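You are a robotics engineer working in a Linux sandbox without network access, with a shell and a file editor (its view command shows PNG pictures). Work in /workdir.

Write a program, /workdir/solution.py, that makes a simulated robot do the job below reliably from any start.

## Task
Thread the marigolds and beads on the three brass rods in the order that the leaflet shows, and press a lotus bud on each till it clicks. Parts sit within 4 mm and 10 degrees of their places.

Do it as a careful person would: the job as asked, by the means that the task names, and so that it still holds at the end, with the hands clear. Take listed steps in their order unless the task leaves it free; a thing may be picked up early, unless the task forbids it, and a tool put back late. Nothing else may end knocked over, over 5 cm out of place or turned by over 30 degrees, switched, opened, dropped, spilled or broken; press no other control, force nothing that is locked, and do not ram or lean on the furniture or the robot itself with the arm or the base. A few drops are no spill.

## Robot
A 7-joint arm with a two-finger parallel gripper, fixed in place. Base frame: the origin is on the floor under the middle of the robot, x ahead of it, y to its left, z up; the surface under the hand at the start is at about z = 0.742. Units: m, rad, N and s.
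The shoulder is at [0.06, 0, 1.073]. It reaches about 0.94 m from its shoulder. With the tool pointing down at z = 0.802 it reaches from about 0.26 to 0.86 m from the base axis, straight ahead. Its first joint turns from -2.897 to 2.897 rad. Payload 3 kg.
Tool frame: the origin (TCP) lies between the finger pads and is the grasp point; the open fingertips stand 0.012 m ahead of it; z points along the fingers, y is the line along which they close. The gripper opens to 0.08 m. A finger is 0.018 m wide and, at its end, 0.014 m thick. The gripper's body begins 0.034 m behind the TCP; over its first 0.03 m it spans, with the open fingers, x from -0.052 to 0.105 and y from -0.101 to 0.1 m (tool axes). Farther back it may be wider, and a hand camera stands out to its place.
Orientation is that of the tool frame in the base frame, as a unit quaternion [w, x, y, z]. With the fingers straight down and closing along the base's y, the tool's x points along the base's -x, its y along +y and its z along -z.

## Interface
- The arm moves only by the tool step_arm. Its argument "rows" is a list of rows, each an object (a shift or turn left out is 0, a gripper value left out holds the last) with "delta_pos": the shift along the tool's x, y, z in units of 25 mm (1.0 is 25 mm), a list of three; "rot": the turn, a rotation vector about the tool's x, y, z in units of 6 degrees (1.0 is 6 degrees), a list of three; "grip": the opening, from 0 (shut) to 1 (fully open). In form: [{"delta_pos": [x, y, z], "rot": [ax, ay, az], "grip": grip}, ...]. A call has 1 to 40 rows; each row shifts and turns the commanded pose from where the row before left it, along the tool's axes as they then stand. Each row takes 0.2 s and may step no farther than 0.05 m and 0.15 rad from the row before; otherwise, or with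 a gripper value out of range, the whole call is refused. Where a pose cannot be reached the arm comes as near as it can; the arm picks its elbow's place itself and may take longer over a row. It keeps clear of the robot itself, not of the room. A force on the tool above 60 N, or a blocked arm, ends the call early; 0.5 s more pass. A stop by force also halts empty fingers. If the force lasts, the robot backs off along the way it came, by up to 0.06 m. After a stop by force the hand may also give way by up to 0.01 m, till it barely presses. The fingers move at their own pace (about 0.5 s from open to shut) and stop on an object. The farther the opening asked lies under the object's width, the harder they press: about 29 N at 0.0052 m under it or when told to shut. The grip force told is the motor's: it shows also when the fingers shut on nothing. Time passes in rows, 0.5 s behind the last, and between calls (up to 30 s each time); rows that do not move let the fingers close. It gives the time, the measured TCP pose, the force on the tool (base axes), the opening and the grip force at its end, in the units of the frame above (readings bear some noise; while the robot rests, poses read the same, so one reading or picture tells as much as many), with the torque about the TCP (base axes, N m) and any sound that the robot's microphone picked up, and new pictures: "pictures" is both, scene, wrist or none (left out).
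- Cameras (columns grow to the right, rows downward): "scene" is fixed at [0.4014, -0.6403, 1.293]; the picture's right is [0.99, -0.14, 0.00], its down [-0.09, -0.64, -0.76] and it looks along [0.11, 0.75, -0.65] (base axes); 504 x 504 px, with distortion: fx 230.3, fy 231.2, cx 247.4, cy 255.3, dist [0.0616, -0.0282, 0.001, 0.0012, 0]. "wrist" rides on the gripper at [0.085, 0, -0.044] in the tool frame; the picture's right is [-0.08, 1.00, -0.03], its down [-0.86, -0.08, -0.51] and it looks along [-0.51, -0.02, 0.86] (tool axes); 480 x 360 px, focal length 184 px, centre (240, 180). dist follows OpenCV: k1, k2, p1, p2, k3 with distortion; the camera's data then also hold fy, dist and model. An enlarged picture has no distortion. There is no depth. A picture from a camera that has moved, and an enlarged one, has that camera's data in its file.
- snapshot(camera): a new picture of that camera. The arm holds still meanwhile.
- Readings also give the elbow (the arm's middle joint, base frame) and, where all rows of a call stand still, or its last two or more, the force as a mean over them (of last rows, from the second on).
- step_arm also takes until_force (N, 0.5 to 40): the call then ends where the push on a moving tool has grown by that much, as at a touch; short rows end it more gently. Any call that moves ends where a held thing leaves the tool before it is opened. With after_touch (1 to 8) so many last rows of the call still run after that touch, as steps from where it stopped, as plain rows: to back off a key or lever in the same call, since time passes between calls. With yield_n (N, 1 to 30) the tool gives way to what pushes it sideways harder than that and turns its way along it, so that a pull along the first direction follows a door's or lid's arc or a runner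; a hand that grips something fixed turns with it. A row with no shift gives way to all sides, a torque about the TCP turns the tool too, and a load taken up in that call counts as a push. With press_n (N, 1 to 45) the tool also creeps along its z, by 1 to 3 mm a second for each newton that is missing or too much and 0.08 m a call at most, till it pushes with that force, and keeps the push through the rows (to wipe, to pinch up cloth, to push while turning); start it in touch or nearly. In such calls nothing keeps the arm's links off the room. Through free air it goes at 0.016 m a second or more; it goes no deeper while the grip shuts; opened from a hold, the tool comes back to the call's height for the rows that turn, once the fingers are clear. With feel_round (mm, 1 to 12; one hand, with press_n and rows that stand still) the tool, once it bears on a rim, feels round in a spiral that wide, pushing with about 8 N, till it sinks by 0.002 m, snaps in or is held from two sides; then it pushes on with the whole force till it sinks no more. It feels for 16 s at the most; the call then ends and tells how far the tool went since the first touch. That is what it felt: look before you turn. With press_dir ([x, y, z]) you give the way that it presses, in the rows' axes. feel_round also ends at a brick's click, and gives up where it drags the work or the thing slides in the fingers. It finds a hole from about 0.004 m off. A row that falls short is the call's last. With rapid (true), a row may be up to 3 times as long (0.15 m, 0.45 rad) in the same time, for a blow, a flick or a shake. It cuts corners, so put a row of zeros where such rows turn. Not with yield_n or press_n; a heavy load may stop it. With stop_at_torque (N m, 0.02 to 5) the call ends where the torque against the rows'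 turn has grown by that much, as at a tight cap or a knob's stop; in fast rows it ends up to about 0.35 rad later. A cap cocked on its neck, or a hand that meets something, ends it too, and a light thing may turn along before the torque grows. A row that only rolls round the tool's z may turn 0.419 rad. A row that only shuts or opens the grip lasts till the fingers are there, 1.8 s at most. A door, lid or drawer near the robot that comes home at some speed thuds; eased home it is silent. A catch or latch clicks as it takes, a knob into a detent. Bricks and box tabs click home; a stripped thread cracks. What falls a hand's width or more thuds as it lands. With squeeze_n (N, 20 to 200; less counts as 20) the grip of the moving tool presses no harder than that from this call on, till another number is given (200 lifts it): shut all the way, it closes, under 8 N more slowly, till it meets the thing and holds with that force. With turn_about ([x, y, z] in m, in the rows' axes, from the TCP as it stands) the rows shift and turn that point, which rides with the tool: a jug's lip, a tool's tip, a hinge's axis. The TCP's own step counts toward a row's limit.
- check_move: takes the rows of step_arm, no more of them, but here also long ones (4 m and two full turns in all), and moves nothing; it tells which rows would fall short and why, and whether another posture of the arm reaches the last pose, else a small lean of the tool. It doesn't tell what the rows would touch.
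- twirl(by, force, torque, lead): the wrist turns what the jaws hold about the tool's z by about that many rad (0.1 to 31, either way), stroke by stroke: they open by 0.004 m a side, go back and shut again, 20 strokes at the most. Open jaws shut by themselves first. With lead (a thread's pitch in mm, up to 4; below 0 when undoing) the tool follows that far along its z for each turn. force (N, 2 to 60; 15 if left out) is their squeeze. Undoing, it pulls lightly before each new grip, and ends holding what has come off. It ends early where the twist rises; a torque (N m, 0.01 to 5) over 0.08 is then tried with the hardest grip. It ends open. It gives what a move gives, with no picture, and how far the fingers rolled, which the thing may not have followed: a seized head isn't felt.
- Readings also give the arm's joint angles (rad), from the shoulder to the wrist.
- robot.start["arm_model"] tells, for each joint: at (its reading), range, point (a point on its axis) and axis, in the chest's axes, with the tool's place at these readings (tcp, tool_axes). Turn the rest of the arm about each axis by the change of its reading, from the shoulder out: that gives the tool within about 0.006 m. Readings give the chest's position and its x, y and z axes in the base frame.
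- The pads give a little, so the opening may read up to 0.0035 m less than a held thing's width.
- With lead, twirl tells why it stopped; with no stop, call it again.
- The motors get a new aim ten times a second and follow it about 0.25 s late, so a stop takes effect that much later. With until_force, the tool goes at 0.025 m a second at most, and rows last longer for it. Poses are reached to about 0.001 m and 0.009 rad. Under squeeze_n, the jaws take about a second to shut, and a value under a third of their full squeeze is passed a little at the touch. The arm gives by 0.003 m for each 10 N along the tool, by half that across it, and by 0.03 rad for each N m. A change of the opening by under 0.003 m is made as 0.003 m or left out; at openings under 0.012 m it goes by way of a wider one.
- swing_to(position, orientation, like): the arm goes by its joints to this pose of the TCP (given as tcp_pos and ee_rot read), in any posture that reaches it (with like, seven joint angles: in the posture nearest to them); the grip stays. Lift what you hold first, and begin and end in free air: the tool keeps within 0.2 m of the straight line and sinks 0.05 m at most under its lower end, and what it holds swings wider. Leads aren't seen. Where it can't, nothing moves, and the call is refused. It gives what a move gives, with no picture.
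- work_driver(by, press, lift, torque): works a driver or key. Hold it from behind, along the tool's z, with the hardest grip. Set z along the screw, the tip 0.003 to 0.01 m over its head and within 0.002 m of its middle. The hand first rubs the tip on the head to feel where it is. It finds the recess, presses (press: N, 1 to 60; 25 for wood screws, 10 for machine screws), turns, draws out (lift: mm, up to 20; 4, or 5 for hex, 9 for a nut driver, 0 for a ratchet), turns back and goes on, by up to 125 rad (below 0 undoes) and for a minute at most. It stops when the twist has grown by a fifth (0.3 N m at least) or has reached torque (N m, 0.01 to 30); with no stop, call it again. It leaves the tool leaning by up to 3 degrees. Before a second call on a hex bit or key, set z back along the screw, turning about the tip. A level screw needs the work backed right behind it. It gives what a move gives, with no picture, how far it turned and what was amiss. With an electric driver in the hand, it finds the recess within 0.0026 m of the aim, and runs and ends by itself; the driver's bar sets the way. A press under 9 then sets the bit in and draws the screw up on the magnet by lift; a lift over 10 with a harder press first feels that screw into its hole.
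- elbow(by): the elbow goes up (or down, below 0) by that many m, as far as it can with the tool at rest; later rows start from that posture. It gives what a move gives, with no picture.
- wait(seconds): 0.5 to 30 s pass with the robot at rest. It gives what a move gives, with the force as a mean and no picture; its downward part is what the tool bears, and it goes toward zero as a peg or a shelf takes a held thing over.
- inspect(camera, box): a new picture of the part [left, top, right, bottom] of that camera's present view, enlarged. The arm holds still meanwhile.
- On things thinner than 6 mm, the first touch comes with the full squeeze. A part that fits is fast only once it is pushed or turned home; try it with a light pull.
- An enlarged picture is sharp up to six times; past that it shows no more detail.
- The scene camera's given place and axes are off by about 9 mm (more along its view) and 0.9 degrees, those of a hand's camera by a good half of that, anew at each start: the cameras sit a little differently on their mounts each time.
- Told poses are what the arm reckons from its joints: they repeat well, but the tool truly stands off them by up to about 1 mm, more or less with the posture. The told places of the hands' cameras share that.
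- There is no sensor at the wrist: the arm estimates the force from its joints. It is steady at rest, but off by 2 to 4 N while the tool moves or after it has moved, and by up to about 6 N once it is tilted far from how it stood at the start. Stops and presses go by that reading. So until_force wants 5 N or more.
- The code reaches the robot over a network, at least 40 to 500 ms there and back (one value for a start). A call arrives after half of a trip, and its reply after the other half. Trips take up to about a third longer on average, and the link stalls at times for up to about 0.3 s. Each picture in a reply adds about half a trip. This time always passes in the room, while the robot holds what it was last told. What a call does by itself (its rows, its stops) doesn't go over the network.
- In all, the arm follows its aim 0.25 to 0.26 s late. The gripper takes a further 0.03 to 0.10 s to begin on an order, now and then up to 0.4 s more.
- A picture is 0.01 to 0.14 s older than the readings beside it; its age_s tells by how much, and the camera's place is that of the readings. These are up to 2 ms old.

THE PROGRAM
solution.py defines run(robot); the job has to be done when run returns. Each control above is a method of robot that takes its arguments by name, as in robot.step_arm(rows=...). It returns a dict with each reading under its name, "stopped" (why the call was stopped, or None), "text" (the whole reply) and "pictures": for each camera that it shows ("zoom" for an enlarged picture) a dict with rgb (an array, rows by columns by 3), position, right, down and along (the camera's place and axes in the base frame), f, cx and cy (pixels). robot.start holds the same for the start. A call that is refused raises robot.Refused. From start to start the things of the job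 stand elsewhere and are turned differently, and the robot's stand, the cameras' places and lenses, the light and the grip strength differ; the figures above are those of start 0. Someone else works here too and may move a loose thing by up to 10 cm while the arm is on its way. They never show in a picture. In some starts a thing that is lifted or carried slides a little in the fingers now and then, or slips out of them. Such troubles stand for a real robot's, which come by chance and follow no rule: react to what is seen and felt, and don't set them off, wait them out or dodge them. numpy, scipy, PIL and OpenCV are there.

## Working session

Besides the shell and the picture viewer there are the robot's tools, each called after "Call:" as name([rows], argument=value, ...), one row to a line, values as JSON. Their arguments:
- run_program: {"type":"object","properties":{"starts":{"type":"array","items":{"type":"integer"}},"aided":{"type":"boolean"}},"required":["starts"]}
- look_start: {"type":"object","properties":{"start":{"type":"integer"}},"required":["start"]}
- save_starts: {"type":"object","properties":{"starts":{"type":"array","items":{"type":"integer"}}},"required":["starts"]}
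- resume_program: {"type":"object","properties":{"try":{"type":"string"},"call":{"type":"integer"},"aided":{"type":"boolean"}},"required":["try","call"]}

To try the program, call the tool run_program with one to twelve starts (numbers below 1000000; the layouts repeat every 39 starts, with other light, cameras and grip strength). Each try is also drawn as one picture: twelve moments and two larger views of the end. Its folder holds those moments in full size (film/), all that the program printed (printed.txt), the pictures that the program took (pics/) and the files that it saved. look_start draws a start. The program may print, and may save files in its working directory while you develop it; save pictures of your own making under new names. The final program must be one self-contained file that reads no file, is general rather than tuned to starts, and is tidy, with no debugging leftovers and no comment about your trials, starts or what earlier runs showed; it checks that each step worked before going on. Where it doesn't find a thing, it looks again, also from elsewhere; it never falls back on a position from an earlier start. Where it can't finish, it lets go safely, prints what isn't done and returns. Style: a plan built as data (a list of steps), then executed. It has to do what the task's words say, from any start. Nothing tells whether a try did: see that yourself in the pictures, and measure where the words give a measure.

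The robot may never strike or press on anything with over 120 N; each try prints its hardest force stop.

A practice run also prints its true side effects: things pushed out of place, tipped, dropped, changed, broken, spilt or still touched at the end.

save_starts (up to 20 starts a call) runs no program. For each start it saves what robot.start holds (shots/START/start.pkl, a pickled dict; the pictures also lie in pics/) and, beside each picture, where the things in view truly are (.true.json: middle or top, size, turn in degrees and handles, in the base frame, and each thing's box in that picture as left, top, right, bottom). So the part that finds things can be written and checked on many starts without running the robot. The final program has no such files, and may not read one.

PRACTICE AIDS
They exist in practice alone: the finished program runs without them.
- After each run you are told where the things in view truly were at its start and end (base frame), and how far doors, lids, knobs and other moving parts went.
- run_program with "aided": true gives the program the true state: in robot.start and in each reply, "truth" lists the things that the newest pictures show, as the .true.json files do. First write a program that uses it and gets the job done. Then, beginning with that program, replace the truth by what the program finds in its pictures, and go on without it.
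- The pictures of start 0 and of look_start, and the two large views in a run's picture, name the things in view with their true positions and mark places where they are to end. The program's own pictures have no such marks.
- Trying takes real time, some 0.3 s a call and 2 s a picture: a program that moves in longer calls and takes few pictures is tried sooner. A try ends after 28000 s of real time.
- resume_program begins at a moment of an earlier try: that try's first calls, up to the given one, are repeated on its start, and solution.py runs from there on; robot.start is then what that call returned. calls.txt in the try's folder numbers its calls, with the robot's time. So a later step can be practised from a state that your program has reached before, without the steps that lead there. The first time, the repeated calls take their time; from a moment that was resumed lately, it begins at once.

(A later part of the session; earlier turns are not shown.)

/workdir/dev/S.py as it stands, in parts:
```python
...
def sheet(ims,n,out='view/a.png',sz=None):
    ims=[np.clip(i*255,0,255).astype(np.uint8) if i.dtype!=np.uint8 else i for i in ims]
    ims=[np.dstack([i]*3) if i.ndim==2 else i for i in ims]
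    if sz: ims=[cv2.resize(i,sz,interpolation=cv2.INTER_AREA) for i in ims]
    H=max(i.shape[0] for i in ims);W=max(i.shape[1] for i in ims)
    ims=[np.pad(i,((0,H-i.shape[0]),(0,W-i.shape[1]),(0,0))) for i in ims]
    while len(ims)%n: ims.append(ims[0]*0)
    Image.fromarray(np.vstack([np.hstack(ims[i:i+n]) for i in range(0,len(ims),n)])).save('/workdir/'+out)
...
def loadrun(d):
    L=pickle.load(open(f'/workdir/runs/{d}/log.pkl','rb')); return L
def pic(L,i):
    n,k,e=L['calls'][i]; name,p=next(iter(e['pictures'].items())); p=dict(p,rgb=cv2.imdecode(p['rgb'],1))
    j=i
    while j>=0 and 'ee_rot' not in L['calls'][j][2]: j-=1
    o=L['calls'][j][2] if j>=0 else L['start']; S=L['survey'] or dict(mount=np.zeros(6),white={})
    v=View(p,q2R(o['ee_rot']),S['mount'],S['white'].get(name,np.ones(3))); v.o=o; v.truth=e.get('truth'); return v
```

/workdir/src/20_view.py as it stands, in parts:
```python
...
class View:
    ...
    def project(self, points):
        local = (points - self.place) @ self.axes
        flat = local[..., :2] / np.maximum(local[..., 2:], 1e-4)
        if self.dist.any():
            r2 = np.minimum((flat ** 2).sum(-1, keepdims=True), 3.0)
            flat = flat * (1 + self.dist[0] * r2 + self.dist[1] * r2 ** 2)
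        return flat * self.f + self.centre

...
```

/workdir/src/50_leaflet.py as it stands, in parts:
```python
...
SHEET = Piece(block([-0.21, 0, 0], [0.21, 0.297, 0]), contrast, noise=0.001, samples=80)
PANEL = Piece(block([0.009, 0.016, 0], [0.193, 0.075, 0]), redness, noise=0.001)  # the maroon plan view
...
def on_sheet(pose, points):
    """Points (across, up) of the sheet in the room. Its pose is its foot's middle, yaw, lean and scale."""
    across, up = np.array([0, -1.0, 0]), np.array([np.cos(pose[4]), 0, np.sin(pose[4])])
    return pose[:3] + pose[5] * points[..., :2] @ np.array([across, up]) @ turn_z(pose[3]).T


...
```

```bash
cd /workdir && cat src/80_bench.py src/90_job.py; cat dev/mk.sh dev/wrap.py dev/S.py dev/sv.py
```

```text
# ---------------------------------------------------------------- what is known of the table

TRAVEL = 0.30  # height of the hand over the table on its way
SIGHTING = 0.07  # height of the hand over a rod's tip while it looks at it
YAWS = np.radians(np.arange(0, 360, 10))
PITCHES = np.radians([-90, -75, -60, -45, -37, -30, -20, -10, 0, 10, 20, 30, 45, 53, 60, 70, 80, 90])


@dataclass
class Grasp:
    part: Part
    place: np.ndarray
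    axes: np.ndarray
    opening: float
    cost: float


class Bench:
    """The plinth, the leaflet and the parts as last seen, and the ways of the arm among them."""

    def __init__(self, arm):
        self.arm = arm
        self.plinth = self.leaflet = None
        self.stacks = [[], [], []]
        self.loose = []
        self.clutter = np.zeros((0, 4))

    @property
    def table(self):
        return ROUGH_TABLE if self.plinth is None else self.plinth[2]

    @property
    def scale(self):
        return self.plinth[4]

    def tip(self, rod):
        return on_plinth(self.plinth, ROD_TIPS[rod])

    def stack_top(self, rod, count=None):
        height = PLINTH[2] + sum(HEIGHT[SHAPE[kind]] for kind in self.stacks[rod][:count])
        return on_plinth(self.plinth, np.array([0, ROD_PLACES[rod], height]))

    def seated(self, kind, rod, count=None):
        """A part as it sits on a rod, over the first count parts there (all, if left out)."""
        return Part(kind, self.stack_top(rod, count) + UP * self.scale * HEIGHT[SHAPE[kind]] / 2, UP)

    def threaded(self):
        return [self.seated(kind, rod, k) for rod, stack in enumerate(self.stacks) for k, kind in enumerate(stack)]

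    def part_spheres(self, part):
        spheres = {"marigold": np.c_[lathe([(0.007, 0)], 8), np.full(8, 0.018)],
                   "bead": np.c_[lathe([(0.0035, 0)], 6), np.full(6, 0.0085)],
                   "bud": np.array([[0, 0, -0.017, 0.011], [0, 0, -0.002, 0.015], [0, 0, 0.015, 0.011]])}[part.shape]
        return np.c_[part.centre + self.scale * spheres[:, :3] @ upright_to(part.axis).T, self.scale * spheres[:, 3]]

    def obstacles(self, but_part=None, but_rod=None):
        """Spheres (x, y, z, radius) that fill out the things on the table."""
        shapes = [np.array([[*SHOULDER[:2], self.table + height, 0.1] for height in (0, 0.1, 0.2)])]

        def add(points, size):
            points = points.reshape(-1, 3)
            shapes.append(np.c_[points, np.full(len(points), size)])

        if self.leaflet is not None:
            add(on_sheet(self.leaflet, grid(np.linspace(-0.21, 0.21, 22), np.linspace(0, 0.297, 14))), 0.008)
        if self.plinth is not None:
            slab = grid(np.linspace(-0.035, 0.035, 6), np.linspace(-0.123, 0.123, 20), [0.015])
            add(on_plinth(self.plinth, slab), 0.009)
            for rod in {0, 1, 2} - {but_rod}:
                add(np.linspace(self.stack_top(rod), self.tip(rod), 18), 0.005)
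            shapes += [self.part_spheres(part) for part in self.loose + self.threaded() if part is not but_part]
        return np.concatenate(shapes)

    def hidden(self, view):
        """Mask of the leaflet, the rods and the threaded parts in a picture."""
        mask = cover(view, on_sheet(self.leaflet, grid(np.linspace(-0.215, 0.215, 5), np.linspace(0, 0.3, 5)).reshape(-1, 2)))
        for rod in range(3):
            mask |= cover(view, self.tip(rod) + lathe([(0.005, 0.003), (0.005, -self.scale * (ROD_HEIGHTS[rod] - 0.02))]))
        for part in self.threaded():
            body = {"marigold": BLOOM, "bead": BEAD_BODY, "bud": np.r_[BUD_BODY, BUD_SOCKET]}[part.shape]
            mask |= cover(view, part.centre + 1.2 * self.scale * body)
        return mask

    def look(self, point, around):
        """Take an enlarged picture of the table there, and bring the list of loose parts up to date."""
        view = self.arm.zoom(point, around)
        hidden = self.hidden(view)
        found = [part for part in find_parts(view, self.plinth, hidden) if radius(part.centre) < 0.98]
        for old in list(self.loose):
            same = [part for part in found if length((part.centre - old.centre)[:2]) < 0.018]
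            for part in same:
                part.setbacks = old.setbacks
            in_sight = view.shows(old.centre, 0.04 * view.pixels_per_metre(old.centre))
            if same or (in_sight and length(old.centre - point) < around
                        and not (hidden & cover(view, old.centre + BEAD_BODY)).any()):
                self.loose.remove(old)
        self.loose += found
        return view, found

    def travel(self, place, axes, opening=0.08):
        """Go up, across at a height that clears everything, and straight down to a pose."""
        arm, spheres = self.arm, self.obstacles()
        for height in self.table + TRAVEL + np.arange(0, 0.16, 0.03):
            ends = np.array([arm.place, place])
            ends[:, 2] = np.maximum(ends[:, 2], height)
            joints, strain = arm.postures(ends, np.array([arm.axes, axes]))
            if np.isinf(strain[1]):
                return False
            _, _, places, tools = arm.chain(np.linspace(*joints, 40))
            if hand_clearance(places, tools, opening, spheres).min() > 0.035:
                break
        arm.rise(height)
        return arm.swing(ends[1], axes, joints[1]) and (place[2] > height - 0.002 or arm.move(place, axes))

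    def rate(self, places, axes, opening, spheres):
        """The cost of working in each of some tool poses; inf where the arm can't or would touch."""
        near = spheres[length(spheres[:, :2] - places[0, :2]) < 0.36]
        tall = spheres[spheres[:, 2] > self.table + 0.02]
        gaps = hand_clearance(places, axes, opening, near)
        costs = np.full(len(places), np.inf)
        free = np.flatnonzero(gaps > 0.0015)
        if len(free):
            joints, strain = self.arm.postures(places[free], axes[free])
            gaps = np.minimum(gaps[free], link_clearance(*self.arm.chain(joints)[:2], tall, self.table))
            costs[free] = np.where(gaps > 0.0015, strain + 10 * np.exp(-gaps / 0.005) + 2 * np.exp(-gaps / 0.02), np.inf)
        return costs

    def opening_for(self, shape):
        return self.scale * WIDTH[shape] + 0.014

    def lowest_over(self, rod, shape):
        """Where the TCP ends when a part goes on a rod."""
        return self.tip(rod) + UP * (0.011 if shape == "bud" else -0.021)

    def rate_threading(self, rod, shape, axes):
        places = np.tile(self.lowest_over(rod, shape), (len(axes), 1))
        return self.rate(places, axes, self.opening_for(shape), self.obstacles(but_rod=rod))

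    def threading_costs(self, rod, shape):
        """For each pitch of the grasp, the cost of the easiest way to put the part on a rod."""
        axes = attitude(*grid(YAWS[::2], PITCHES).reshape(-1, 2).T)
        costs = self.rate_threading(rod, shape, axes).reshape(-1, len(PITCHES)).min(0)
        return np.minimum(costs + PITCHES ** 2, 1e3)

    def underside(self, part):
        upright = part.axis[2] ** 2
        return max(self.table, part.centre[2] - self.scale / 2 * (upright * HEIGHT[part.shape] + (1 - upright) * WIDTH[part.shape]))

    def best_grasp(self, part, axes, costs, opening):
        """The cheapest of some tool attitudes for taking a part where it lies."""
        floor, boxes = self.underside(part), hand_boxes(opening)
        lift = floor + np.maximum(0.0025 + lowest(axes, boxes[:2]), 0.006 + lowest(axes, boxes[2:])) - part.centre[2]
        places = part.centre + np.maximum(lift, 0)[:, None] * (UP - 0.3 * axes[:, :, 2] * [1, 1, 0])
        costs = (costs + 2.5 * np.arccos(np.clip(-axes[:, 2, 2], -1, 1)) ** 2 + 30 * axes[:, 2, 1] ** 2
                 + 0.05 * abs(wrap(heading(axes) - heading(self.arm.axes))))
        usable = np.flatnonzero((lift < 0.0108) & (costs < 50))
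        if not len(usable):
            return Grasp(part, part.centre, axes[0], opening, np.inf)
        places, axes, costs = places[usable], axes[usable], costs[usable]
        costs += self.rate(places, axes, opening, self.obstacles(but_part=part))
        clutter = self.clutter[self.clutter[:, 2] + self.clutter[:, 3] > floor + 0.004]
        costs += 5 * np.exp(-np.maximum(hand_clearance(places, axes, opening, clutter), 0) / 0.003)
        best = costs.argmin()
        return Grasp(part, places[best], axes[best], opening, costs[best])

    def grasp_to_thread(self, part, threading):
        """A grasp square across the part's axis, given what each pitch will cost at the rod."""
        spin, pitch = grid(YAWS + azimuth(part.centre), PITCHES).reshape(-1, 2).T
        axes = upright_to(part.axis) @ attitude(spin, pitch)
        return self.best_grasp(part, axes, np.interp(pitch, PITCHES, threading), self.opening_for(part.shape))

    def grasp_to_shift(self, part):
        """Any grasp that will do to take the part elsewhere on the table."""
        axes = attitude(*grid(YAWS + azimuth(part.centre), PITCHES).reshape(-1, 2).T)
        askew = abs(axes[:, :, 1] @ part.axis)
        square = self.best_grasp(part, axes, np.where(askew < 0.2, 0, np.inf), self.opening_for(part.shape))
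        return min(square, self.best_grasp(part, axes, 2 + 4 * askew, 0.07), key=lambda grasp: grasp.cost)

    def free_spots(self, view):
        """Places with bare table all round that a picture shows, the handiest first."""
        cell = 0.01
        points = grid(np.arange(-0.2, 0.8, cell), np.arange(-0.8, 0.8, cell), [self.table])[:, :, 0]
        rgb = view.colour_of(points)
        usual = np.median(brightness(rgb)[view.shows(points) & (length(points - self.plinth[:3]) < 0.25)])
        bare = view.shows(points) & (length(contrast(rgb)[..., :2]) < 0.06) & (abs(brightness(rgb) - usual) < 0.3)
        bare &= (points - self.plinth[:3]) @ turn_z(azimuth(self.plinth))[:, 0] > -0.26
        room = ndimage.distance_transform_edt(ndimage.binary_closing(bare)) * cell
        keep = (room > 0.045) & (radius(points) > 0.32) & (radius(points) < 0.68)
        spots, things = points[keep], self.obstacles()
        apart = (length(spots[:, None, :2] - things[:, :2]) - things[:, 3]).min(1, initial=1)
        merit = np.minimum(room[keep], 0.08) + np.minimum(apart, 0.13) - 0.1 * abs(radius(spots) - 0.5)
        return [spots[k] for k in np.argsort(-merit) if apart[k] > 0.05]


# ---------------------------------------------------------------- the job

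HOVER = 0.05  # height over a grasp from which the part is measured
AWKWARD = 9.0  # cost of a grasp above which the part is first put somewhere handier
PROBES = np.array([[0, 0], [1, 0], [-1, 0], [0, 1], [0, -1], [2, 0], [-2, 0]]) * 0.0024


class Job:
    """The steps that a plan is made of."""

    def __init__(self, robot):
        self.robot = robot
        self.arm = Arm(robot)
        self.bench = Bench(self.arm)
        self.order = None

    # ---- getting to know the table

    def view_from(self, place, yaw, pitch):
        self.bench.travel(place, attitude(yaw, pitch))
        return self.arm.snapshot()

    def spot_plinth(self):
        """Roughly where the plinth stands (x, y, yaw)."""
        arm, home = self.arm, azimuth(self.arm.place)
        scene = View(self.robot.snapshot(camera="scene")["pictures"]["scene"])
        scene.white = scene.table_white(arm.place)
        for aside in (0, -0.6, 0.6):
            view = self.view_from(polar(home + aside, 0.45, 1.18), home + aside, -0.12)
            if aside == 0 and self.bench.plinth is None:
                view.white = arm.white["wrist"] = view.table_white(arm.place)
                arm.white["zoom"] = arm.zoom(polar(home, 0.5, ROUGH_TABLE), 0.4).table_white(arm.place)
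            spot, match = locate_plinth([scene, view], polar(home + aside, 0.5, ROUGH_TABLE), 0.65)
            if match > 0.4:
                return spot
        raise GiveUp("the plinth is nowhere to be seen")

    def measure_plinth(self):
        """Find the plinth, and measure it and the camera's mount from all round. Gives the pictures."""
        arm, bench = self.arm, self.bench
        for _ in range(3):
            spot = self.spot_plinth()
            way, reach = azimuth(spot), radius(spot)
            views, zooms = [], []
            for aside, nearer, height, yaw, pitch in ((0.3, 0.08, 0.38, 0, -0.1), (0, 0.03, 0.30, -0.9, 0),
                                                      (0, 0.07, 0.31, 0, 0.3), (0, 0.05, 0.30, 0, -0.3),
                                                      (0, 0.03, 0.30, 0.9, 0), (-0.3, 0.08, 0.38, 0, -0.1)):
                views.append(self.view_from(polar(way + aside, reach - nearer, ROUGH_TABLE + height), way + yaw, pitch))
                spot, _ = locate_plinth(views, np.append(spot[:2], ROUGH_TABLE), 0.06)
                pose = np.array([spot[0], spot[1], ROUGH_TABLE, spot[2], 1])
                if not aside:
                    zooms += [(arm.zoom(on_plinth(pose, ROD_TIPS[rod]), 0.035), rod) for rod in range(3)]
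            mount = find_mount(views)
            for view in views + [view for view, _ in zooms]:
                view.remount(mount)
            pose, _ = fit_outlines([(view, SLAB) for view in views], on_plinth, pose,
                                   np.array([0.02, 0.02, 0.02, 0.1, 0.1]), (0.015, 0.006, 0.003))
            tips = [(view, rod, *sight_tip(view, on_plinth(pose, ROD_TIPS[rod]), pose[4], 0.02, 0.012)) for view, rod in zooms]
            tips = [tip[:3] for tip in tips if tip[3] > 0.7]
            if len(tips) >= 8:
                pose, mount, misses = fit_rods(tips, pose, mount)
                log('plinth', pose, mount * 1000, misses * 1000)  #DEV
                if np.sum(misses < 0.0008) >= 8:
                    bench.plinth, arm.mount = pose, mount
                    return views
        raise GiveUp("the rods could not be measured")

    def read_leaflet(self, views):
        arm, bench = self.arm, self.bench
        for aside, back in ((0, 0.12), (0.06, 0.16), (-0.06, 0.10), (0, 0.2)):
            bench.leaflet, seen = find_leaflet(views[-5:], bench.plinth)
            picture, yaw = on_sheet(bench.leaflet, FINISHED_PICTURE), bench.leaflet[3]
            place = picture + turn_z(yaw) @ [-back, aside, 0]
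            place = polar(azimuth(place), min(radius(place), 0.72), bench.table + TRAVEL + 0.02)
            views = views + [self.view_from(place, yaw, 0.1)]
            self.order = read_order(arm.zoom(picture, 0.075), bench.leaflet)
            log('leaflet', bench.leaflet, seen, self.order)  #DEV
            if self.order:
                return
        raise GiveUp("the leaflet could not be read")

    def missing(self):
        """The kinds that are still needed and have not been seen on the table."""
        needed = Counter(kind for stack in self.order for kind in stack + ["bud"])
        return needed - Counter(part.kind for part in self.bench.loose + self.bench.threaded())

    def survey(self):
        """Look over the table, from ever more places, till every part is accounted for."""
< truncated lines 283-401 >
... - self.bench.underside(lying))

    def make_room(self):
        """While the rods are bare, fetch out the parts that the finished spires would shut in."""
        bench = self.bench
        threading = {shape: bench.threading_costs(1, shape) for shape in HEIGHT}
        loose, stacks = bench.loose, bench.stacks
        bench.loose, bench.stacks = [], [stack + ["bud"] for stack in self.order]
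        later = [(part.centre, bench.grasp_to_thread(part, threading[part.shape]).cost) for part in loose]
        bench.loose, bench.stacks = loose, stacks
        log('later', np.round([cost for _, cost in later], 1))  #DEV
        for centre, cost in later:
            for part in [part for part in bench.loose if cost > AWKWARD and length(part.centre - centre) < 0.015]:
                if bench.grasp_to_shift(part).cost < cost - 2:
                    self.shift(part)

    def fetch(self, kind, rod):
        """Pick up a part of a kind in a way that suits a rod."""
        bench = self.bench
        for _ in range(10):
            if kind in self.missing():
                self.survey()
            parts = [part for part in bench.loose if part.kind == kind]
            if not parts:
                break
            threading = bench.threading_costs(rod, SHAPE[kind])
            grasp = min((bench.grasp_to_thread(part, threading) for part in parts), key=lambda g: g.cost + 3 * g.part.setbacks)
            if np.isfinite(grasp.cost):
                held = self.take(grasp.part, lambda part: bench.grasp_to_thread(part, threading))
                if held:
                    return held
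                continue
            nearby = sorted(bench.loose, key=lambda other: min(length(other.centre - part.centre) for part in parts))
            movable = [other for other in nearby[:len(parts) + 2] if np.isfinite(bench.grasp_to_shift(other).cost)]
            self.shift(movable[0] if movable else grasp.part)
        raise GiveUp(f"no {kind} part could be picked up")

    # ---- putting parts on

    def approach(self, held, rod):
        """Bring the held part upright just over a rod's tip. Gives its pose in the hand, or None if it is lost."""
        arm, bench = self.arm, self.bench
        for _ in range(4):
            axes = turn_z(YAWS) @ upright_to(held.axis).T
            costs = bench.rate_threading(rod, held.shape, axes) + 0.05 * abs(wrap(heading(axes) - heading(arm.axes)))
            axes = axes[costs.argmin()]
            log('thread', round(costs.min(), 1), np.degrees(wrap(heading(axes) - bench.plinth[3])).round())  #DEV
            there = bench.travel(bench.tip(rod) + SIGHTING * UP, attitude(heading(axes)))
            if not self.holds(held):
                return None
            tip = self.sight_rod(rod, 0.005) if there else None
            if tip is None:
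                self.follow_plinth()
                continue
            bench.plinth[:3] += tip - bench.tip(rod)
            over = tip + UP * (bench.scale * HEIGHT[held.shape] / 2 + 0.018) - axes @ held.centre
            if axes[2, 2] > -0.98:
                bench.travel(over, axes)
            arm.move(over, axes, pace=0.015)
            return self.see_in_hand(held)
        raise GiveUp("the rod could not be reached")

    def see_in_hand(self, held):
        arm = self.arm
        if not self.holds(held):
            return None
        part = Part(held.kind, arm.place + arm.axes @ held.centre, arm.axes @ held.axis)
        frame = np.c_[np.cross(arm.axes[:, 1], UP), arm.axes[:, 1], UP]
        view = arm.zoom(part.centre, max(WIDTH[held.shape], HEIGHT[held.shape]) / 2 + 0.01)
        part, seen = measure_part([view], part, self.bench.scale, [0.001, 0.0007, 0.004, 0.03, 0.03], (0.006, 0.003, 0.0012), frame)
        now = Part(held.kind, (part.centre - arm.place) @ arm.axes, part.axis @ arm.axes)
        log('in hand', round(seen, 2), (now.centre - held.centre) * 1000, now.axis - held.axis, ask=part)  #DEV
        return now if seen > 0.4 else held

    def engage(self, held, rod):
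        """Lower the held part over the rod's tip, probing around if it lands on the tip. Tells whether it went on."""
        arm, bench = self.arm, self.bench
        half = bench.scale * HEIGHT[held.shape] / 2
        for probe in PROBES:
            upright = arm.axes @ held.axis
            axes = arm.axes if upright[2] > 0.9993 else upright_to(upright).T @ arm.axes
            tip = bench.tip(rod) + np.c_[np.cross(axes[:, 1], UP), axes[:, 1]] @ probe
            mouth = tip - axes @ (held.centre - half * held.axis)
            depth = 0.007 if held.kind == "bud" else min(mouth[2] - bench.lowest_over(rod, held.shape)[2],
                                                         tip[2] - bench.stack_top(rod)[2] - 0.003)
            arm.move(mouth + 0.008 * UP, axes, pace=0.006)
            arm.move(mouth + 0.004 * UP, axes, pace=0.004)
            arm.feel(mouth - depth * UP, axes)
            log('engage', probe * 1000, (arm.place - mouth) * 1000, round(depth * 1000, 1), arm.opening)  #DEV
            if mouth[2] - arm.place[2] > min(0.012, depth - 0.002):
                return True
            arm.move(arm.place + UP * (mouth[2] + 0.018 - arm.place[2]), axes)
            held = self.see_in_hand(held)
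            if held is None:
                return False
        return False

    def let_go(self, shape):
        self.arm.jaws(self.bench.opening_for(shape))
        self.arm.move(self.arm.place + UP * 0.08, pace=0.02)

    def sits_on(self, kind, rod):
        """Whether the hand's camera sees a part of this kind on top of the rod's stack."""
        bench = self.bench
        part = bench.seated(kind, rod)
        view = self.arm.zoom(part.centre, 0.04)
        image = view.image(1)
        green = greenness(image) > 0.12
        if kind == "bead":
            body = cover(view, part.centre + 0.8 * bench.scale * BEAD_BODY)
            log('sits', (goldness(image[body]) > 0.25).mean().round(2), green[body].mean().round(3), ask=part)  #DEV
            return body.any() and (goldness(image[body]) > 0.25).mean() > 0.5 and green[body].mean() < 0.03
        piece = cover(view, part.centre + bench.scale * EYELET)
        log('sits', green[piece].mean().round(2), ask=part)  #DEV
        return piece.any() and green[piece].mean() > 0.25

    def bring(self, kind, rod):
        """Fetch a part and lower it over a rod's tip. Tells whether it went on."""
        held = self.approach(self.fetch(kind, rod), rod)
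        if held is None:
            return False
        if self.engage(held, rod):
            return True
        if self.holds(held):
            self.put_down(held, self.arm.axes, 0.03)
        return False

    def thread(self, kind, rod):
        """Thread one marigold or bead."""
        bench = self.bench
        for _ in range(5):
            if self.bring(kind, rod):
                self.let_go(SHAPE[kind])
                self.sits_on(kind, rod)
                bench.stacks[rod].append(kind)
                return
        raise GiveUp(f"a {kind} part would not go on")

    def cap(self, rod):
        """Put a bud on a rod and press it till it clicks."""
        arm, bench = self.arm, self.bench
        for _ in range(5):
            arm.clicked = False
            if not self.bring("bud", rod):
                continue
            start, axes = arm.place, arm.axes
            for force in (14, 22, 30):
                if not arm.clicked:
                    arm.move(start - UP * (0.007 + force / 2000), axes, pace=0.002, until_force=force)
                    log('press', force, arm.clicked, (arm.place - start) * 1000)  #DEV
            self.let_go("bud")
            if arm.clicked:
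                bench.stacks[rod].append("bud")
                return
            break
        raise GiveUp("a bud would not click home")


def make_plan(order):
    """The steps of the leaflet: layer by layer across the rods, then the buds."""
    plan = [("make_room",)]
    for layer in range(max(map(len, order))):
        plan += [("thread", stack[layer], rod) for rod, stack in enumerate(order) if layer < len(stack)]
    return plan + [("cap", rod) for rod in (0, 2, 1)]


def run(robot):
    job = Job(robot)
    plan = [("the whole job",)]
    try:
        job.read_leaflet(job.measure_plinth())
        job.survey()
        plan = make_plan(job.order)
        plan = hook(job, plan)  #DEV
        while plan:
            step, *details = plan[0]
            log('STEP', plan[0])  #DEV
            getattr(job, step)(*details)
            plan.pop(0)
        print("All three spires are threaded and capped.")
    except GiveUp as reason:
        print(f"Stopped: {reason}. Not done: {plan}")
    job.arm.rise(job.bench.table + TRAVEL + 0.05)
#!/bin/bash
cd /workdir
if [ "$1" = final ]; then cat src/*.py | grep -v '#DEV' > solution.py; else cat src/*.py dev/wrap.py > solution.py; echo "$1" >> solution.py; fi
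python -c "import ast;ast.parse(open('solution.py').read())"; wc -l solution.py


import pickle as _pk, traceback as _tb
np.set_printoptions(precision=3, suppress=True, linewidth=200, legacy='1.25')
_L=[]; _T=[]; _S={'truth':[], 'clock':0, 'all':[]}
def log(*a, ask=None):
    s=' '.join(str(x.round(4 if abs(x).max()<1.2 else 1).tolist()) if isinstance(x,np.ndarray) and x.size else str(x) for x in a)
    if ask is not None:
        c=[t for t in _S['truth'] if ask.shape in t['name'] and 'board' not in t['name'] and 'leaf' not in t['name']]
        if c:
            t=min(c,key=lambda t:length(ask.centre-t['centre'])); s+=' ERR %s tilt %s'%(((ask.centre-t['centre'])*1000).round(1).tolist(),t['tilt'])
    _T.append('%d %.0fs %s'%(len(_L),_S['clock'],s))
class _Spy:
    def __init__(s,r): s.r=r; s.start=r.start; s.Refused=r.Refused
    def __getattr__(s,n):
        def f(**k):
            try: o=getattr(s.r,n)(**k)
            except s.r.Refused as e: log('REFUSED',n,e); raise
            e={a:b for a,b in o.items() if a not in('pictures','text')}
            e['pictures']={c:dict(p,rgb=cv2.imencode('.png',np.asarray(p['rgb']))[1]) for c,p in (o.get('pictures') or {}).items()}
            _L.append((n,k,e)); _S['clock']=o.get('clock',_S['clock'])
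            if e['pictures']: _S['truth']=o.get('truth',[])
            h=[l for l in o['text'].split('\n') if 'heard' in l]
            if o.get('stopped') or h: log('!',n,(o.get('stopped') or '')[:110],h)
            return o
        return f
def hook(job,plan):
    _S['job']=job; b=job.bench
    _S['survey']=dict(plinth=b.plinth.copy(),leaflet=b.leaflet,loose=[(p.kind,p.centre,p.axis) for p in b.loose],mount=job.arm.mount,white=job.arm.white,order=job.order)
    return PLAN(plan)
PLAN=lambda p:p
_run=run
def run(robot):
    try: _run(_Spy(robot))
    except Exception: print(_tb.format_exc()[-700:]); log('CRASH',_tb.format_exc())
    finally:
        st={a:b for a,b in robot.start.items() if a!='pictures'}
        _pk.dump(dict(calls=_L,start=st,survey=_S.get('survey')),open('log.pkl','wb')); open('log.txt','w').write('\n'.join(_T)+'\n')
import glob,pickle,json,sys,time
from PIL import Image
for _f in sorted(glob.glob('/workdir/src/*.py')): exec(compile(open(_f).read(),_f,'exec'))
np.set_printoptions(precision=4,suppress=True,linewidth=160)
SET=(0,1,2,3,4,6,11,14,17,19,21,26)
def q2R(q): return Rotation.from_quat([q[1],q[2],q[3],q[0]]).as_matrix()
def load(s): return pickle.load(open(f'/workdir/runs/008_start{s}/D.pkl','rb'))
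def sheet(ims,n,out='view/a.png',sz=None):
    ims=[np.clip(i*255,0,255).astype(np.uint8) if i.dtype!=np.uint8 else i for i in ims]
    ims=[np.dstack([i]*3) if i.ndim==2 else i for i in ims]
    if sz: ims=[cv2.resize(i,sz,interpolation=cv2.INTER_AREA) for i in ims]
    H=max(i.shape[0] for i in ims);W=max(i.shape[1] for i in ims)
    ims=[np.pad(i,((0,H-i.shape[0]),(0,W-i.shape[1]),(0,0))) for i in ims]
    while len(ims)%n: ims.append(ims[0]*0)
    Image.fromarray(np.vstack([np.hstack(ims[i:i+n]) for i in range(0,len(ims),n)])).save('/workdir/'+out)
def topview(b,txt='',size=480,half=.4,hand=None):
    im=np.full((size,size,3),255,np.uint8); a=azimuth(b.plinth[:3]); c=polar(a,radius(b.plinth[:3])+.1,0); k=size/2/half
    def uv(p):
        q=(p-c)@turn_z(a); return (int(size/2-q[1]*k),int(size/2-q[0]*k))
    for r in(.7,.8,.88): cv2.circle(im,uv(SHOULDER),int(r*k),(200,200,200))
    for s in sorted(b.obstacles().tolist(),key=lambda s:s[2]):
        h=int(np.clip((s[2]-b.table)/.25*255,0,255)); cv2.circle(im,uv(np.array(s[:3])),max(1,int(s[3]*k)),(h,150,255-h),-1)
    for p in b.loose:
        cv2.putText(im,p.kind[:3],uv(p.centre),0,.4,(0,0,0)); cv2.line(im,uv(p.centre),uv(p.centre-.04*p.axis),(0,160,0),2)
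    if hand:
        for bx in hand_boxes(hand[2]): cv2.polylines(im,[cv2.convexHull(np.array([uv(q) for q in hand[0]+block(*bx)@hand[1].T]))],True,(255,0,0))
    cv2.putText(im,txt,(5,20),0,.7,(0,0,0)); return im
def bench_from_truth(s,T=None,leaf=None):
    class R: pass
    r=R(); r.start=pickle.load(open(f'/workdir/shots/{s%39}/start.pkl','rb')); pl=T[0]
    b=Bench(Arm(r)); b.plinth=np.array([*pl['centre'][:2],pl['foot_top_z'][0],np.radians(pl['yaw']+90),pl['size'][0]/.26]); b.leaflet=leaf
    for t in T:
        k={'silk marigold':'orange','gilt bead':'bead','lotus bud':'bud'}.get(t['name'])
        if k: b.loose.append(Part(k,np.array(t['centre']),UP if t['tilt']<45 else -turn_z(np.radians(t['yaw']))[:,0]))
    return b
def log(*a,**k): pass
def loadrun(d):
    L=pickle.load(open(f'/workdir/runs/{d}/log.pkl','rb')); return L
def pic(L,i):
    n,k,e=L['calls'][i]; name,p=next(iter(e['pictures'].items())); p=dict(p,rgb=cv2.imdecode(p['rgb'],1))
    j=i
    while j>=0 and 'ee_rot' not in L['calls'][j][2]: j-=1
    o=L['calls'][j][2] if j>=0 else L['start']; S=L['survey'] or dict(mount=np.zeros(6),white={})
    v=View(p,q2R(o['ee_rot']),S['mount'],S['white'].get(name,np.ones(3))); v.o=o; v.truth=e.get('truth'); return v
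from S import *
import os
for d in sorted(glob.glob(f'runs/{sys.argv[1]}_start*')):
    L=loadrun(os.path.basename(d)); S=L['survey']
    if not S: print(d,'no survey'); continue
    T=list(L['start']['truth'])
    for n,k,e in L['calls'][:70]:
        for t in e.get('truth',[]):
            if not any(t['name']==u['name'] and length(np.subtract(t['centre'],u['centre']))<.005 for u in T): T.append(t)
    pl=T[0];tr=np.array([*pl['centre'][:2],pl['foot_top_z'][0],np.radians(pl['yaw']+90),pl['size'][0]/.26]); e=S['plinth']-tr; e[3]=wrap(e[3])
    err=[min([length(c-t['centre']) for t in T if SHAPE[k] in t['name']]) for k,c,a in S['loose']]
    sw=[(e2['clock'],abs(np.subtract(e2['joint angles'],k['like'])).max(),length(np.subtract(e2['tcp_pos'],k['position']))) for n,k,e2 in L['calls'] if n=='swing_to']
    print(d[5:],(e*1000).round(1),len(err),'maxerr',round(max(err)*1000),'lying',sum(a[2]<.5 for k,c,a in S['loose']),'swing',np.max(sw,0)[1:].round(3),len(L['calls']),''.join(k[0] for st in S['order'] for k in st))
    pickle.dump(S,open(f"dev/survey/{int(d.split('start')[1])%39}.pkl",'wb'))
```

```bash
cd /workdir && sed -n 80,210p src/90_job.py; ls runs dev dev/survey
```

```text
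        raise GiveUp("the leaflet could not be read")

    def missing(self):
        """The kinds that are still needed and have not been seen on the table."""
        needed = Counter(kind for stack in self.order for kind in stack + ["bud"])
        return needed - Counter(part.kind for part in self.bench.loose + self.bench.threaded())

    def survey(self):
        """Look over the table, from ever more places, till every part is accounted for."""
        arm, bench = self.arm, self.bench
        stops = [(aside, 0.52, 0, -0.15, (0.40, 0.62, 0.80)) for aside in (0.8, 0.4, 0, -0.4, -0.8)]
        stops += [(aside, 0.70, np.pi, -0.45, (0.62, 0.82)) for aside in (-0.9, -0.55, -0.18, 0.18, 0.55, 0.9)]
        stops += [(aside, 0.45, 0, -0.25, (0.30, 0.56, 0.78)) for aside in (1.2, 0.6, 0.2, -0.2, -0.6, -1.2)]
        for aside, reach, yaw, pitch, targets in stops:
            way = azimuth(bench.plinth) + aside
            if self.missing() and bench.travel(polar(way, reach, bench.table + 0.38), attitude(way + yaw, pitch)):
                for target in targets:
                    bench.look(polar(way, target, bench.table), 0.16)
        log('survey', dict(self.missing()), len(bench.loose))  #DEV

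    def follow_plinth(self):
        """See from above where the plinth stands now."""
        arm, bench = self.arm, self.bench
        for aside in (0, 0.25, -0.25):
            way = azimuth(bench.plinth)
            view = self.view_from(polar(way + aside, radius(bench.plinth) - 0.08, bench.table + 0.33), way - aside, 0.1)
            spot, match = locate_plinth([view], bench.plinth[:3], 0.15)
            guess = np.array([spot[0], spot[1], bench.table, spot[2], bench.scale])
            pose, _ = fit_outlines([(view, SLAB)], on_plinth, guess, np.array([0.01, 0.01, 1e-6, 0.1, 1e-6]), (0.012, 0.005, 0.003))
            bench.plinth = pose
            tips = {rod: self.sight_rod(rod, 0.008) for rod in range(3) if "bud" not in bench.stacks[rod]}
            tips = {rod: tip for rod, tip in tips.items() if tip is not None}
            log('follow', match, pose, tips)  #DEV
            if tips:
                pose[:2] += np.mean([tip - bench.tip(rod) for rod, tip in tips.items()], axis=0)[:2]
                return
        raise GiveUp("the plinth has moved and was not found again")

    def sight_rod(self, rod, span):
        """Where the tip of a rod is, if it is seen within span of where it was."""
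        bench = self.bench
        tip = bench.tip(rod)
        view = self.arm.zoom(tip, 0.02)
        pixel, score = sight_tip(view, tip, bench.scale, min(0.02, tip[2] - bench.stack_top(rod)[2] - 0.002), span)
        log('tip', rod, round(score, 2), (view.at_height(pixel, tip[2]) - tip) * 1000)  #DEV
        return view.at_height(pixel, tip[2]) if score > 0.7 else None

    # ---- taking parts

    def holds(self, part):
        return abs(self.arm.opening / (self.bench.scale * WIDTH[part.shape]) - 1.15) < 0.65

    def take(self, part, plan_grasp):
        """Look at a part again, and pick it up. Gives it with its pose in the tool's frame, or None."""
        arm, bench = self.arm, self.bench
        part.setbacks += 1
        grasp = plan_grasp(part)
        top = bench.table + TRAVEL
        yaw = heading(grasp.axes) if np.isfinite(grasp.cost) else azimuth(part.centre)
        bench.travel(polar(azimuth(part.centre), np.clip(radius(part.centre), 0.32, 0.73), top), attitude(yaw, -0.15))
        overview, found = bench.look(part.centre, 0.14)
        found = [other for other in found if other.kind == part.kind and length(other.centre - part.centre) < 0.04]
        if not found:
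            log('gone')  #DEV
            bench.loose = [other for other in bench.loose if other is not part]
            return None
        part = min(found, key=lambda other: length(other.centre - part.centre))
        bench.clutter = find_clutter(overview, part.centre, bench.table)

        views = [overview]
        for spread, reaches in (([0.004, 0.004, 0.003, 0.05, 0.05], (0.005, 0.002)), ([0.005] * 3 + [0.1] * 2, (0.006, 0.003, 0.0012))):
            measured, seen = measure_part(views, part, bench.scale, spread, reaches)
            log('measure', part.kind, len(views), round(seen, 2), measured.centre, measured.axis, ask=measured)  #DEV
            part.centre, part.axis = measured.centre, UP if measured.axis[2] > 0.985 else measured.axis
            if len(views) == 1:
                grasp = plan_grasp(part)
                log('grasp', round(grasp.cost, 1), np.degrees([wrap(heading(grasp.axes) - azimuth(grasp.place), .8), np.arcsin(-grasp.axes[2, 0])]).round(), round(radius(part.centre), 3))  #DEV
                if np.isinf(grasp.cost):
                    return None
                offset = grasp.place - part.centre
                arm.jaws(grasp.opening)
                if not bench.travel(grasp.place + HOVER * UP, grasp.axes):
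                    return None
                views.append(arm.zoom(part.centre, WIDTH[part.shape] / 2 + 0.018))
        if seen < 0.5:
            return None

        place = part.centre + offset
        arm.move(place + UP * (HOVER - 0.015), grasp.axes, pace=0.01)
        arm.feel(place, grasp.axes)
        if length(arm.place - place) > 0.003:
            log('blocked', (arm.place - place) * 1000)  #DEV
            return None
        held = Part(part.kind, (part.centre - arm.place) @ arm.axes * [1, 0, 1], unit(part.axis @ arm.axes * [1, 0, 1]))
        arm.jaws(0, squeeze_n=200 if part.kind == "bud" else 20)
        arm.move(arm.place + HOVER * UP, pace=0.017)
        log('lifted', arm.opening, held.centre * 1000, held.axis)  #DEV
        if not self.holds(part):
            return None
        bench.loose.remove(part)
        return held

    def put_down(self, held, carried, clear):
        """Lay the held part on free table, in the attitude that it was taken in but for the yaw."""
        arm, bench = self.arm, self.bench
        way = azimuth(bench.plinth)
        for aside in (0, 0.6, -0.6):
            for spot in bench.free_spots(self.view_from(polar(way + aside, 0.48, bench.table + 0.38), way + aside, -0.3))[:60:20]:
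                axes = turn_z(YAWS) @ carried
                places = np.tile(spot + clear * UP, (len(axes), 1))
                radial = (axes @ held.axis) @ turn_z(azimuth(spot))
                costs = bench.rate(places, axes, 0.07, bench.obstacles()) + 3 * radial[:, 1]
                if np.isfinite(costs.min()) and bench.travel(places[0] + 0.02 * UP, axes[costs.argmin()]):
                    arm.feel(places[0] - 0.001 * UP)
                    if self.holds(held):
                        bench.loose.append(Part(held.kind, arm.place + arm.axes @ held.centre, arm.axes @ held.axis))
                    arm.jaws(arm.opening + 0.02)
                    arm.move(arm.place + HOVER * UP)
                    return
        raise GiveUp("there is no free place on the table")

    def shift(self, part):
        """Take a part to where it is easier to get at."""
        held = self.take(part, self.bench.grasp_to_shift)
        log('shift', part.kind, held is not None)  #DEV
        if held:
            lying = Part(held.kind, self.arm.place + self.arm.axes @ held.centre, self.arm.axes @ held.axis)
            self.put_down(held, self.arm.axes, self.arm.place[2] - self.bench.underside(lying))

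    def make_room(self):
        """While the rods are bare, fetch out the parts that the finished spires would shut in."""
dev:
S.py
ba0.py
base.py
base2.py
c1.py
cal.pkl
e1.py
e2.py
e3.py
e4.py
e5.py
e6.py
lay.py
leaf.pkl
m1.py
m2.py
mk.sh
mos.py
sheet.py
survey
sv.py
t1.py
t10.py
t11.py
t12.py
t13.py
t14.py
t2.py
t3.py
t4.py
t5.py
t6.py
t7.py
t8.py
t9.py
tile.py
wrap.py

dev/survey:
7.pkl
8.pkl

runs:
003_start0
004_start0
004_start1
004_start2
004_start3
004_start39
004_start4
004_start40
004_start5
005_start0
006_start0
007_start0
008_start0
008_start1
008_start11
008_start14
008_start17
008_start19
008_start2
008_start21
008_start26
008_start3
008_start4
008_start6
009_start0
010_start7
010_start8
```

```bash
cd /workdir && dev/mk.sh
```

```text
1387 solution.py
```

Call:
run_program(starts=[7], aided=true)

```text
start 7: the program ran to its end; ended at 44 s after 41 calls; force stops 0; side effects: none; picture: runs/011_start7/film.png
truly, at the start (base frame, m): spire plinth middle [0.443, -0.302, 0.842], turned -122.0 degrees; silk marigold middle [0.522, -0.027, 0.768], turned -25.0 degrees; gilt bead middle [0.5, -0.634, 0.749], turned 20.0 degrees; silk marigold middle [0.582, 0.13, 0.768], turned 48.0 degrees; gilt bead middle [0.291, -0.662, 0.749], turned 4.0 degrees; silk marigold middle [0.479, -0.104, 0.768], turned 44.0 degrees; gilt bead middle [0.352, -0.603, 0.757], turned 76.0 degrees; silk marigold middle [0.589, -0.079, 0.768], turned -36.0 degrees; gilt bead middle [0.379, -0.519, 0.757], turned 76.0 degrees; silk marigold middle [0.768, -0.056, 0.76], turned 127.0 degrees; silk marigold middle [0.548, -0.149, 0.768], turned -50.0 degrees; gilt bead middle [0.595, -0.337, 0.749], turned 129.0 degrees; silk marigold middle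 [0.605, -0.264, 0.76], turned 50.0 degrees; lotus bud middle [0.444, -0.525, 0.775], turned 49.0 degrees; lotus bud middle [0.411, -0.609, 0.775], turned 29.0 degrees; lotus bud middle [0.556, -0.536, 0.756], turned -145.0 degrees
truly, at the end (base frame, m): spire plinth middle [0.443, -0.302, 0.842], turned -122.0 degrees; silk marigold middle [0.522, -0.027, 0.768], turned -25.0 degrees; gilt bead middle [0.5, -0.634, 0.749], turned 20.0 degrees; silk marigold middle [0.582, 0.13, 0.768], turned 48.0 degrees; gilt bead middle [0.291, -0.662, 0.749], turned 4.0 degrees; silk marigold middle [0.479, -0.104, 0.768], turned 44.0 degrees; gilt bead middle [0.352, -0.603, 0.757], turned 76.0 degrees; silk marigold middle [0.589, -0.079, 0.768], turned -36.0 degrees; gilt bead middle [0.379, -0.519, 0.757], turned 76.0 degrees; silk marigold middle [0.768, -0.056, 0.76], turned 127.0 degrees; silk marigold middle [0.548, -0.149, 0.768], turned -50.0 degrees; gilt bead middle [0.595, -0.337, 0.749], turned 129.0 degrees; silk marigold middle [0.605, -0.264, 0.76], turned 50.0 degrees; lotus bud middle [0.444, -0.525, 0.775], turned 49.0 degrees; lotus bud middle [0.411, -0.609, 0.775], turned 29.0 degrees; lotus bud middle [0.556, -0.536, 0.756], turned -145.0 degrees
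Stopped: the leaflet could not be read. Not done: [('the whole job',)]
```

```bash
cd /workdir && cat runs/011_start7/log.txt; cat runs/010_start7/log.txt
```

```text
28 17s plinth [0.4423, -0.3027, 0.743, -0.5501, 1.0496] [-0.4, -3.1, 4.2, -10.8, 0.6, 4.6] [0.1239, 0.1642, 0.3761, 0.5155, 0.6865, 0.4506, 0.3097, 0.139, 0.1421, 0.4599, 0.0286, 0.1153]
31 24s leaflet [0.7006, -0.397, 0.741, -0.0301, 1.1025, 0.9409] 0.2509578544061303 None
34 32s leaflet [0.4605, -0.1607, 0.7441, -0.3253, 1.0785, 1.0025] 0.084 None
37 37s leaflet [0.4294, -0.2211, 0.7402, -0.5494, 1.0945, 1.0105] 0.1650294695481336 None
40 43s leaflet [0.4339, -0.2149, 0.7388, -0.5508, 1.0994, 1.0435] 0.17158671586715868 None
28 17s plinth [0.4425, -0.3027, 0.7413, -0.5476, 1.0536] [0.3, -3.2, 4.8, -10.6, -1.0, 2.2] [0.1671, 0.2441, 0.6166, 0.3636, 0.7626, 0.5227, 0.3418, 0.1493, 0.0752, 0.3034, 0.1508, 0.1911]
31 24s leaflet [0.7039, -0.3528, 0.7377, -0.056, 1.1257, 0.9805] 0.40159045725646125 [['orange', 'bead', 'yellow'], ['bead', 'yellow', 'bead', 'white', 'bead', 'orange'], ['orange', 'bead', 'yellow']]
47 36s survey {} 15
```

```bash
cd /workdir && cat > dev/u1.py <<'E'
from S import *
L=loadrun('011_start7'); L0=loadrun('010_start7')
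L['survey']=L0['survey']
ims=[]
for i,(n,k,e) in enumerate(L['calls']):
    if n=='snapshot' and k['camera']=='wrist' or i in(30,):
        v=pic(L,i); im=v.raw.copy()
        for pose,c in((np.array([0.7006, -0.397, 0.741, -0.0301, 1.1025, 0.9409]),(255,0,0)),(L0['survey']['leaflet'],(0,255,0))):
            for P in(SHEET,PANEL):
                cv2.polylines(im,[cv2.convexHull(v.project(on_sheet(pose,P.points)).astype(np.int32))],True,c)
        ims.append(im)
print(len(ims))
sheet(ims[:9],3,sz=(480,360))
E
python dev/u1.py
```

```text
12
```

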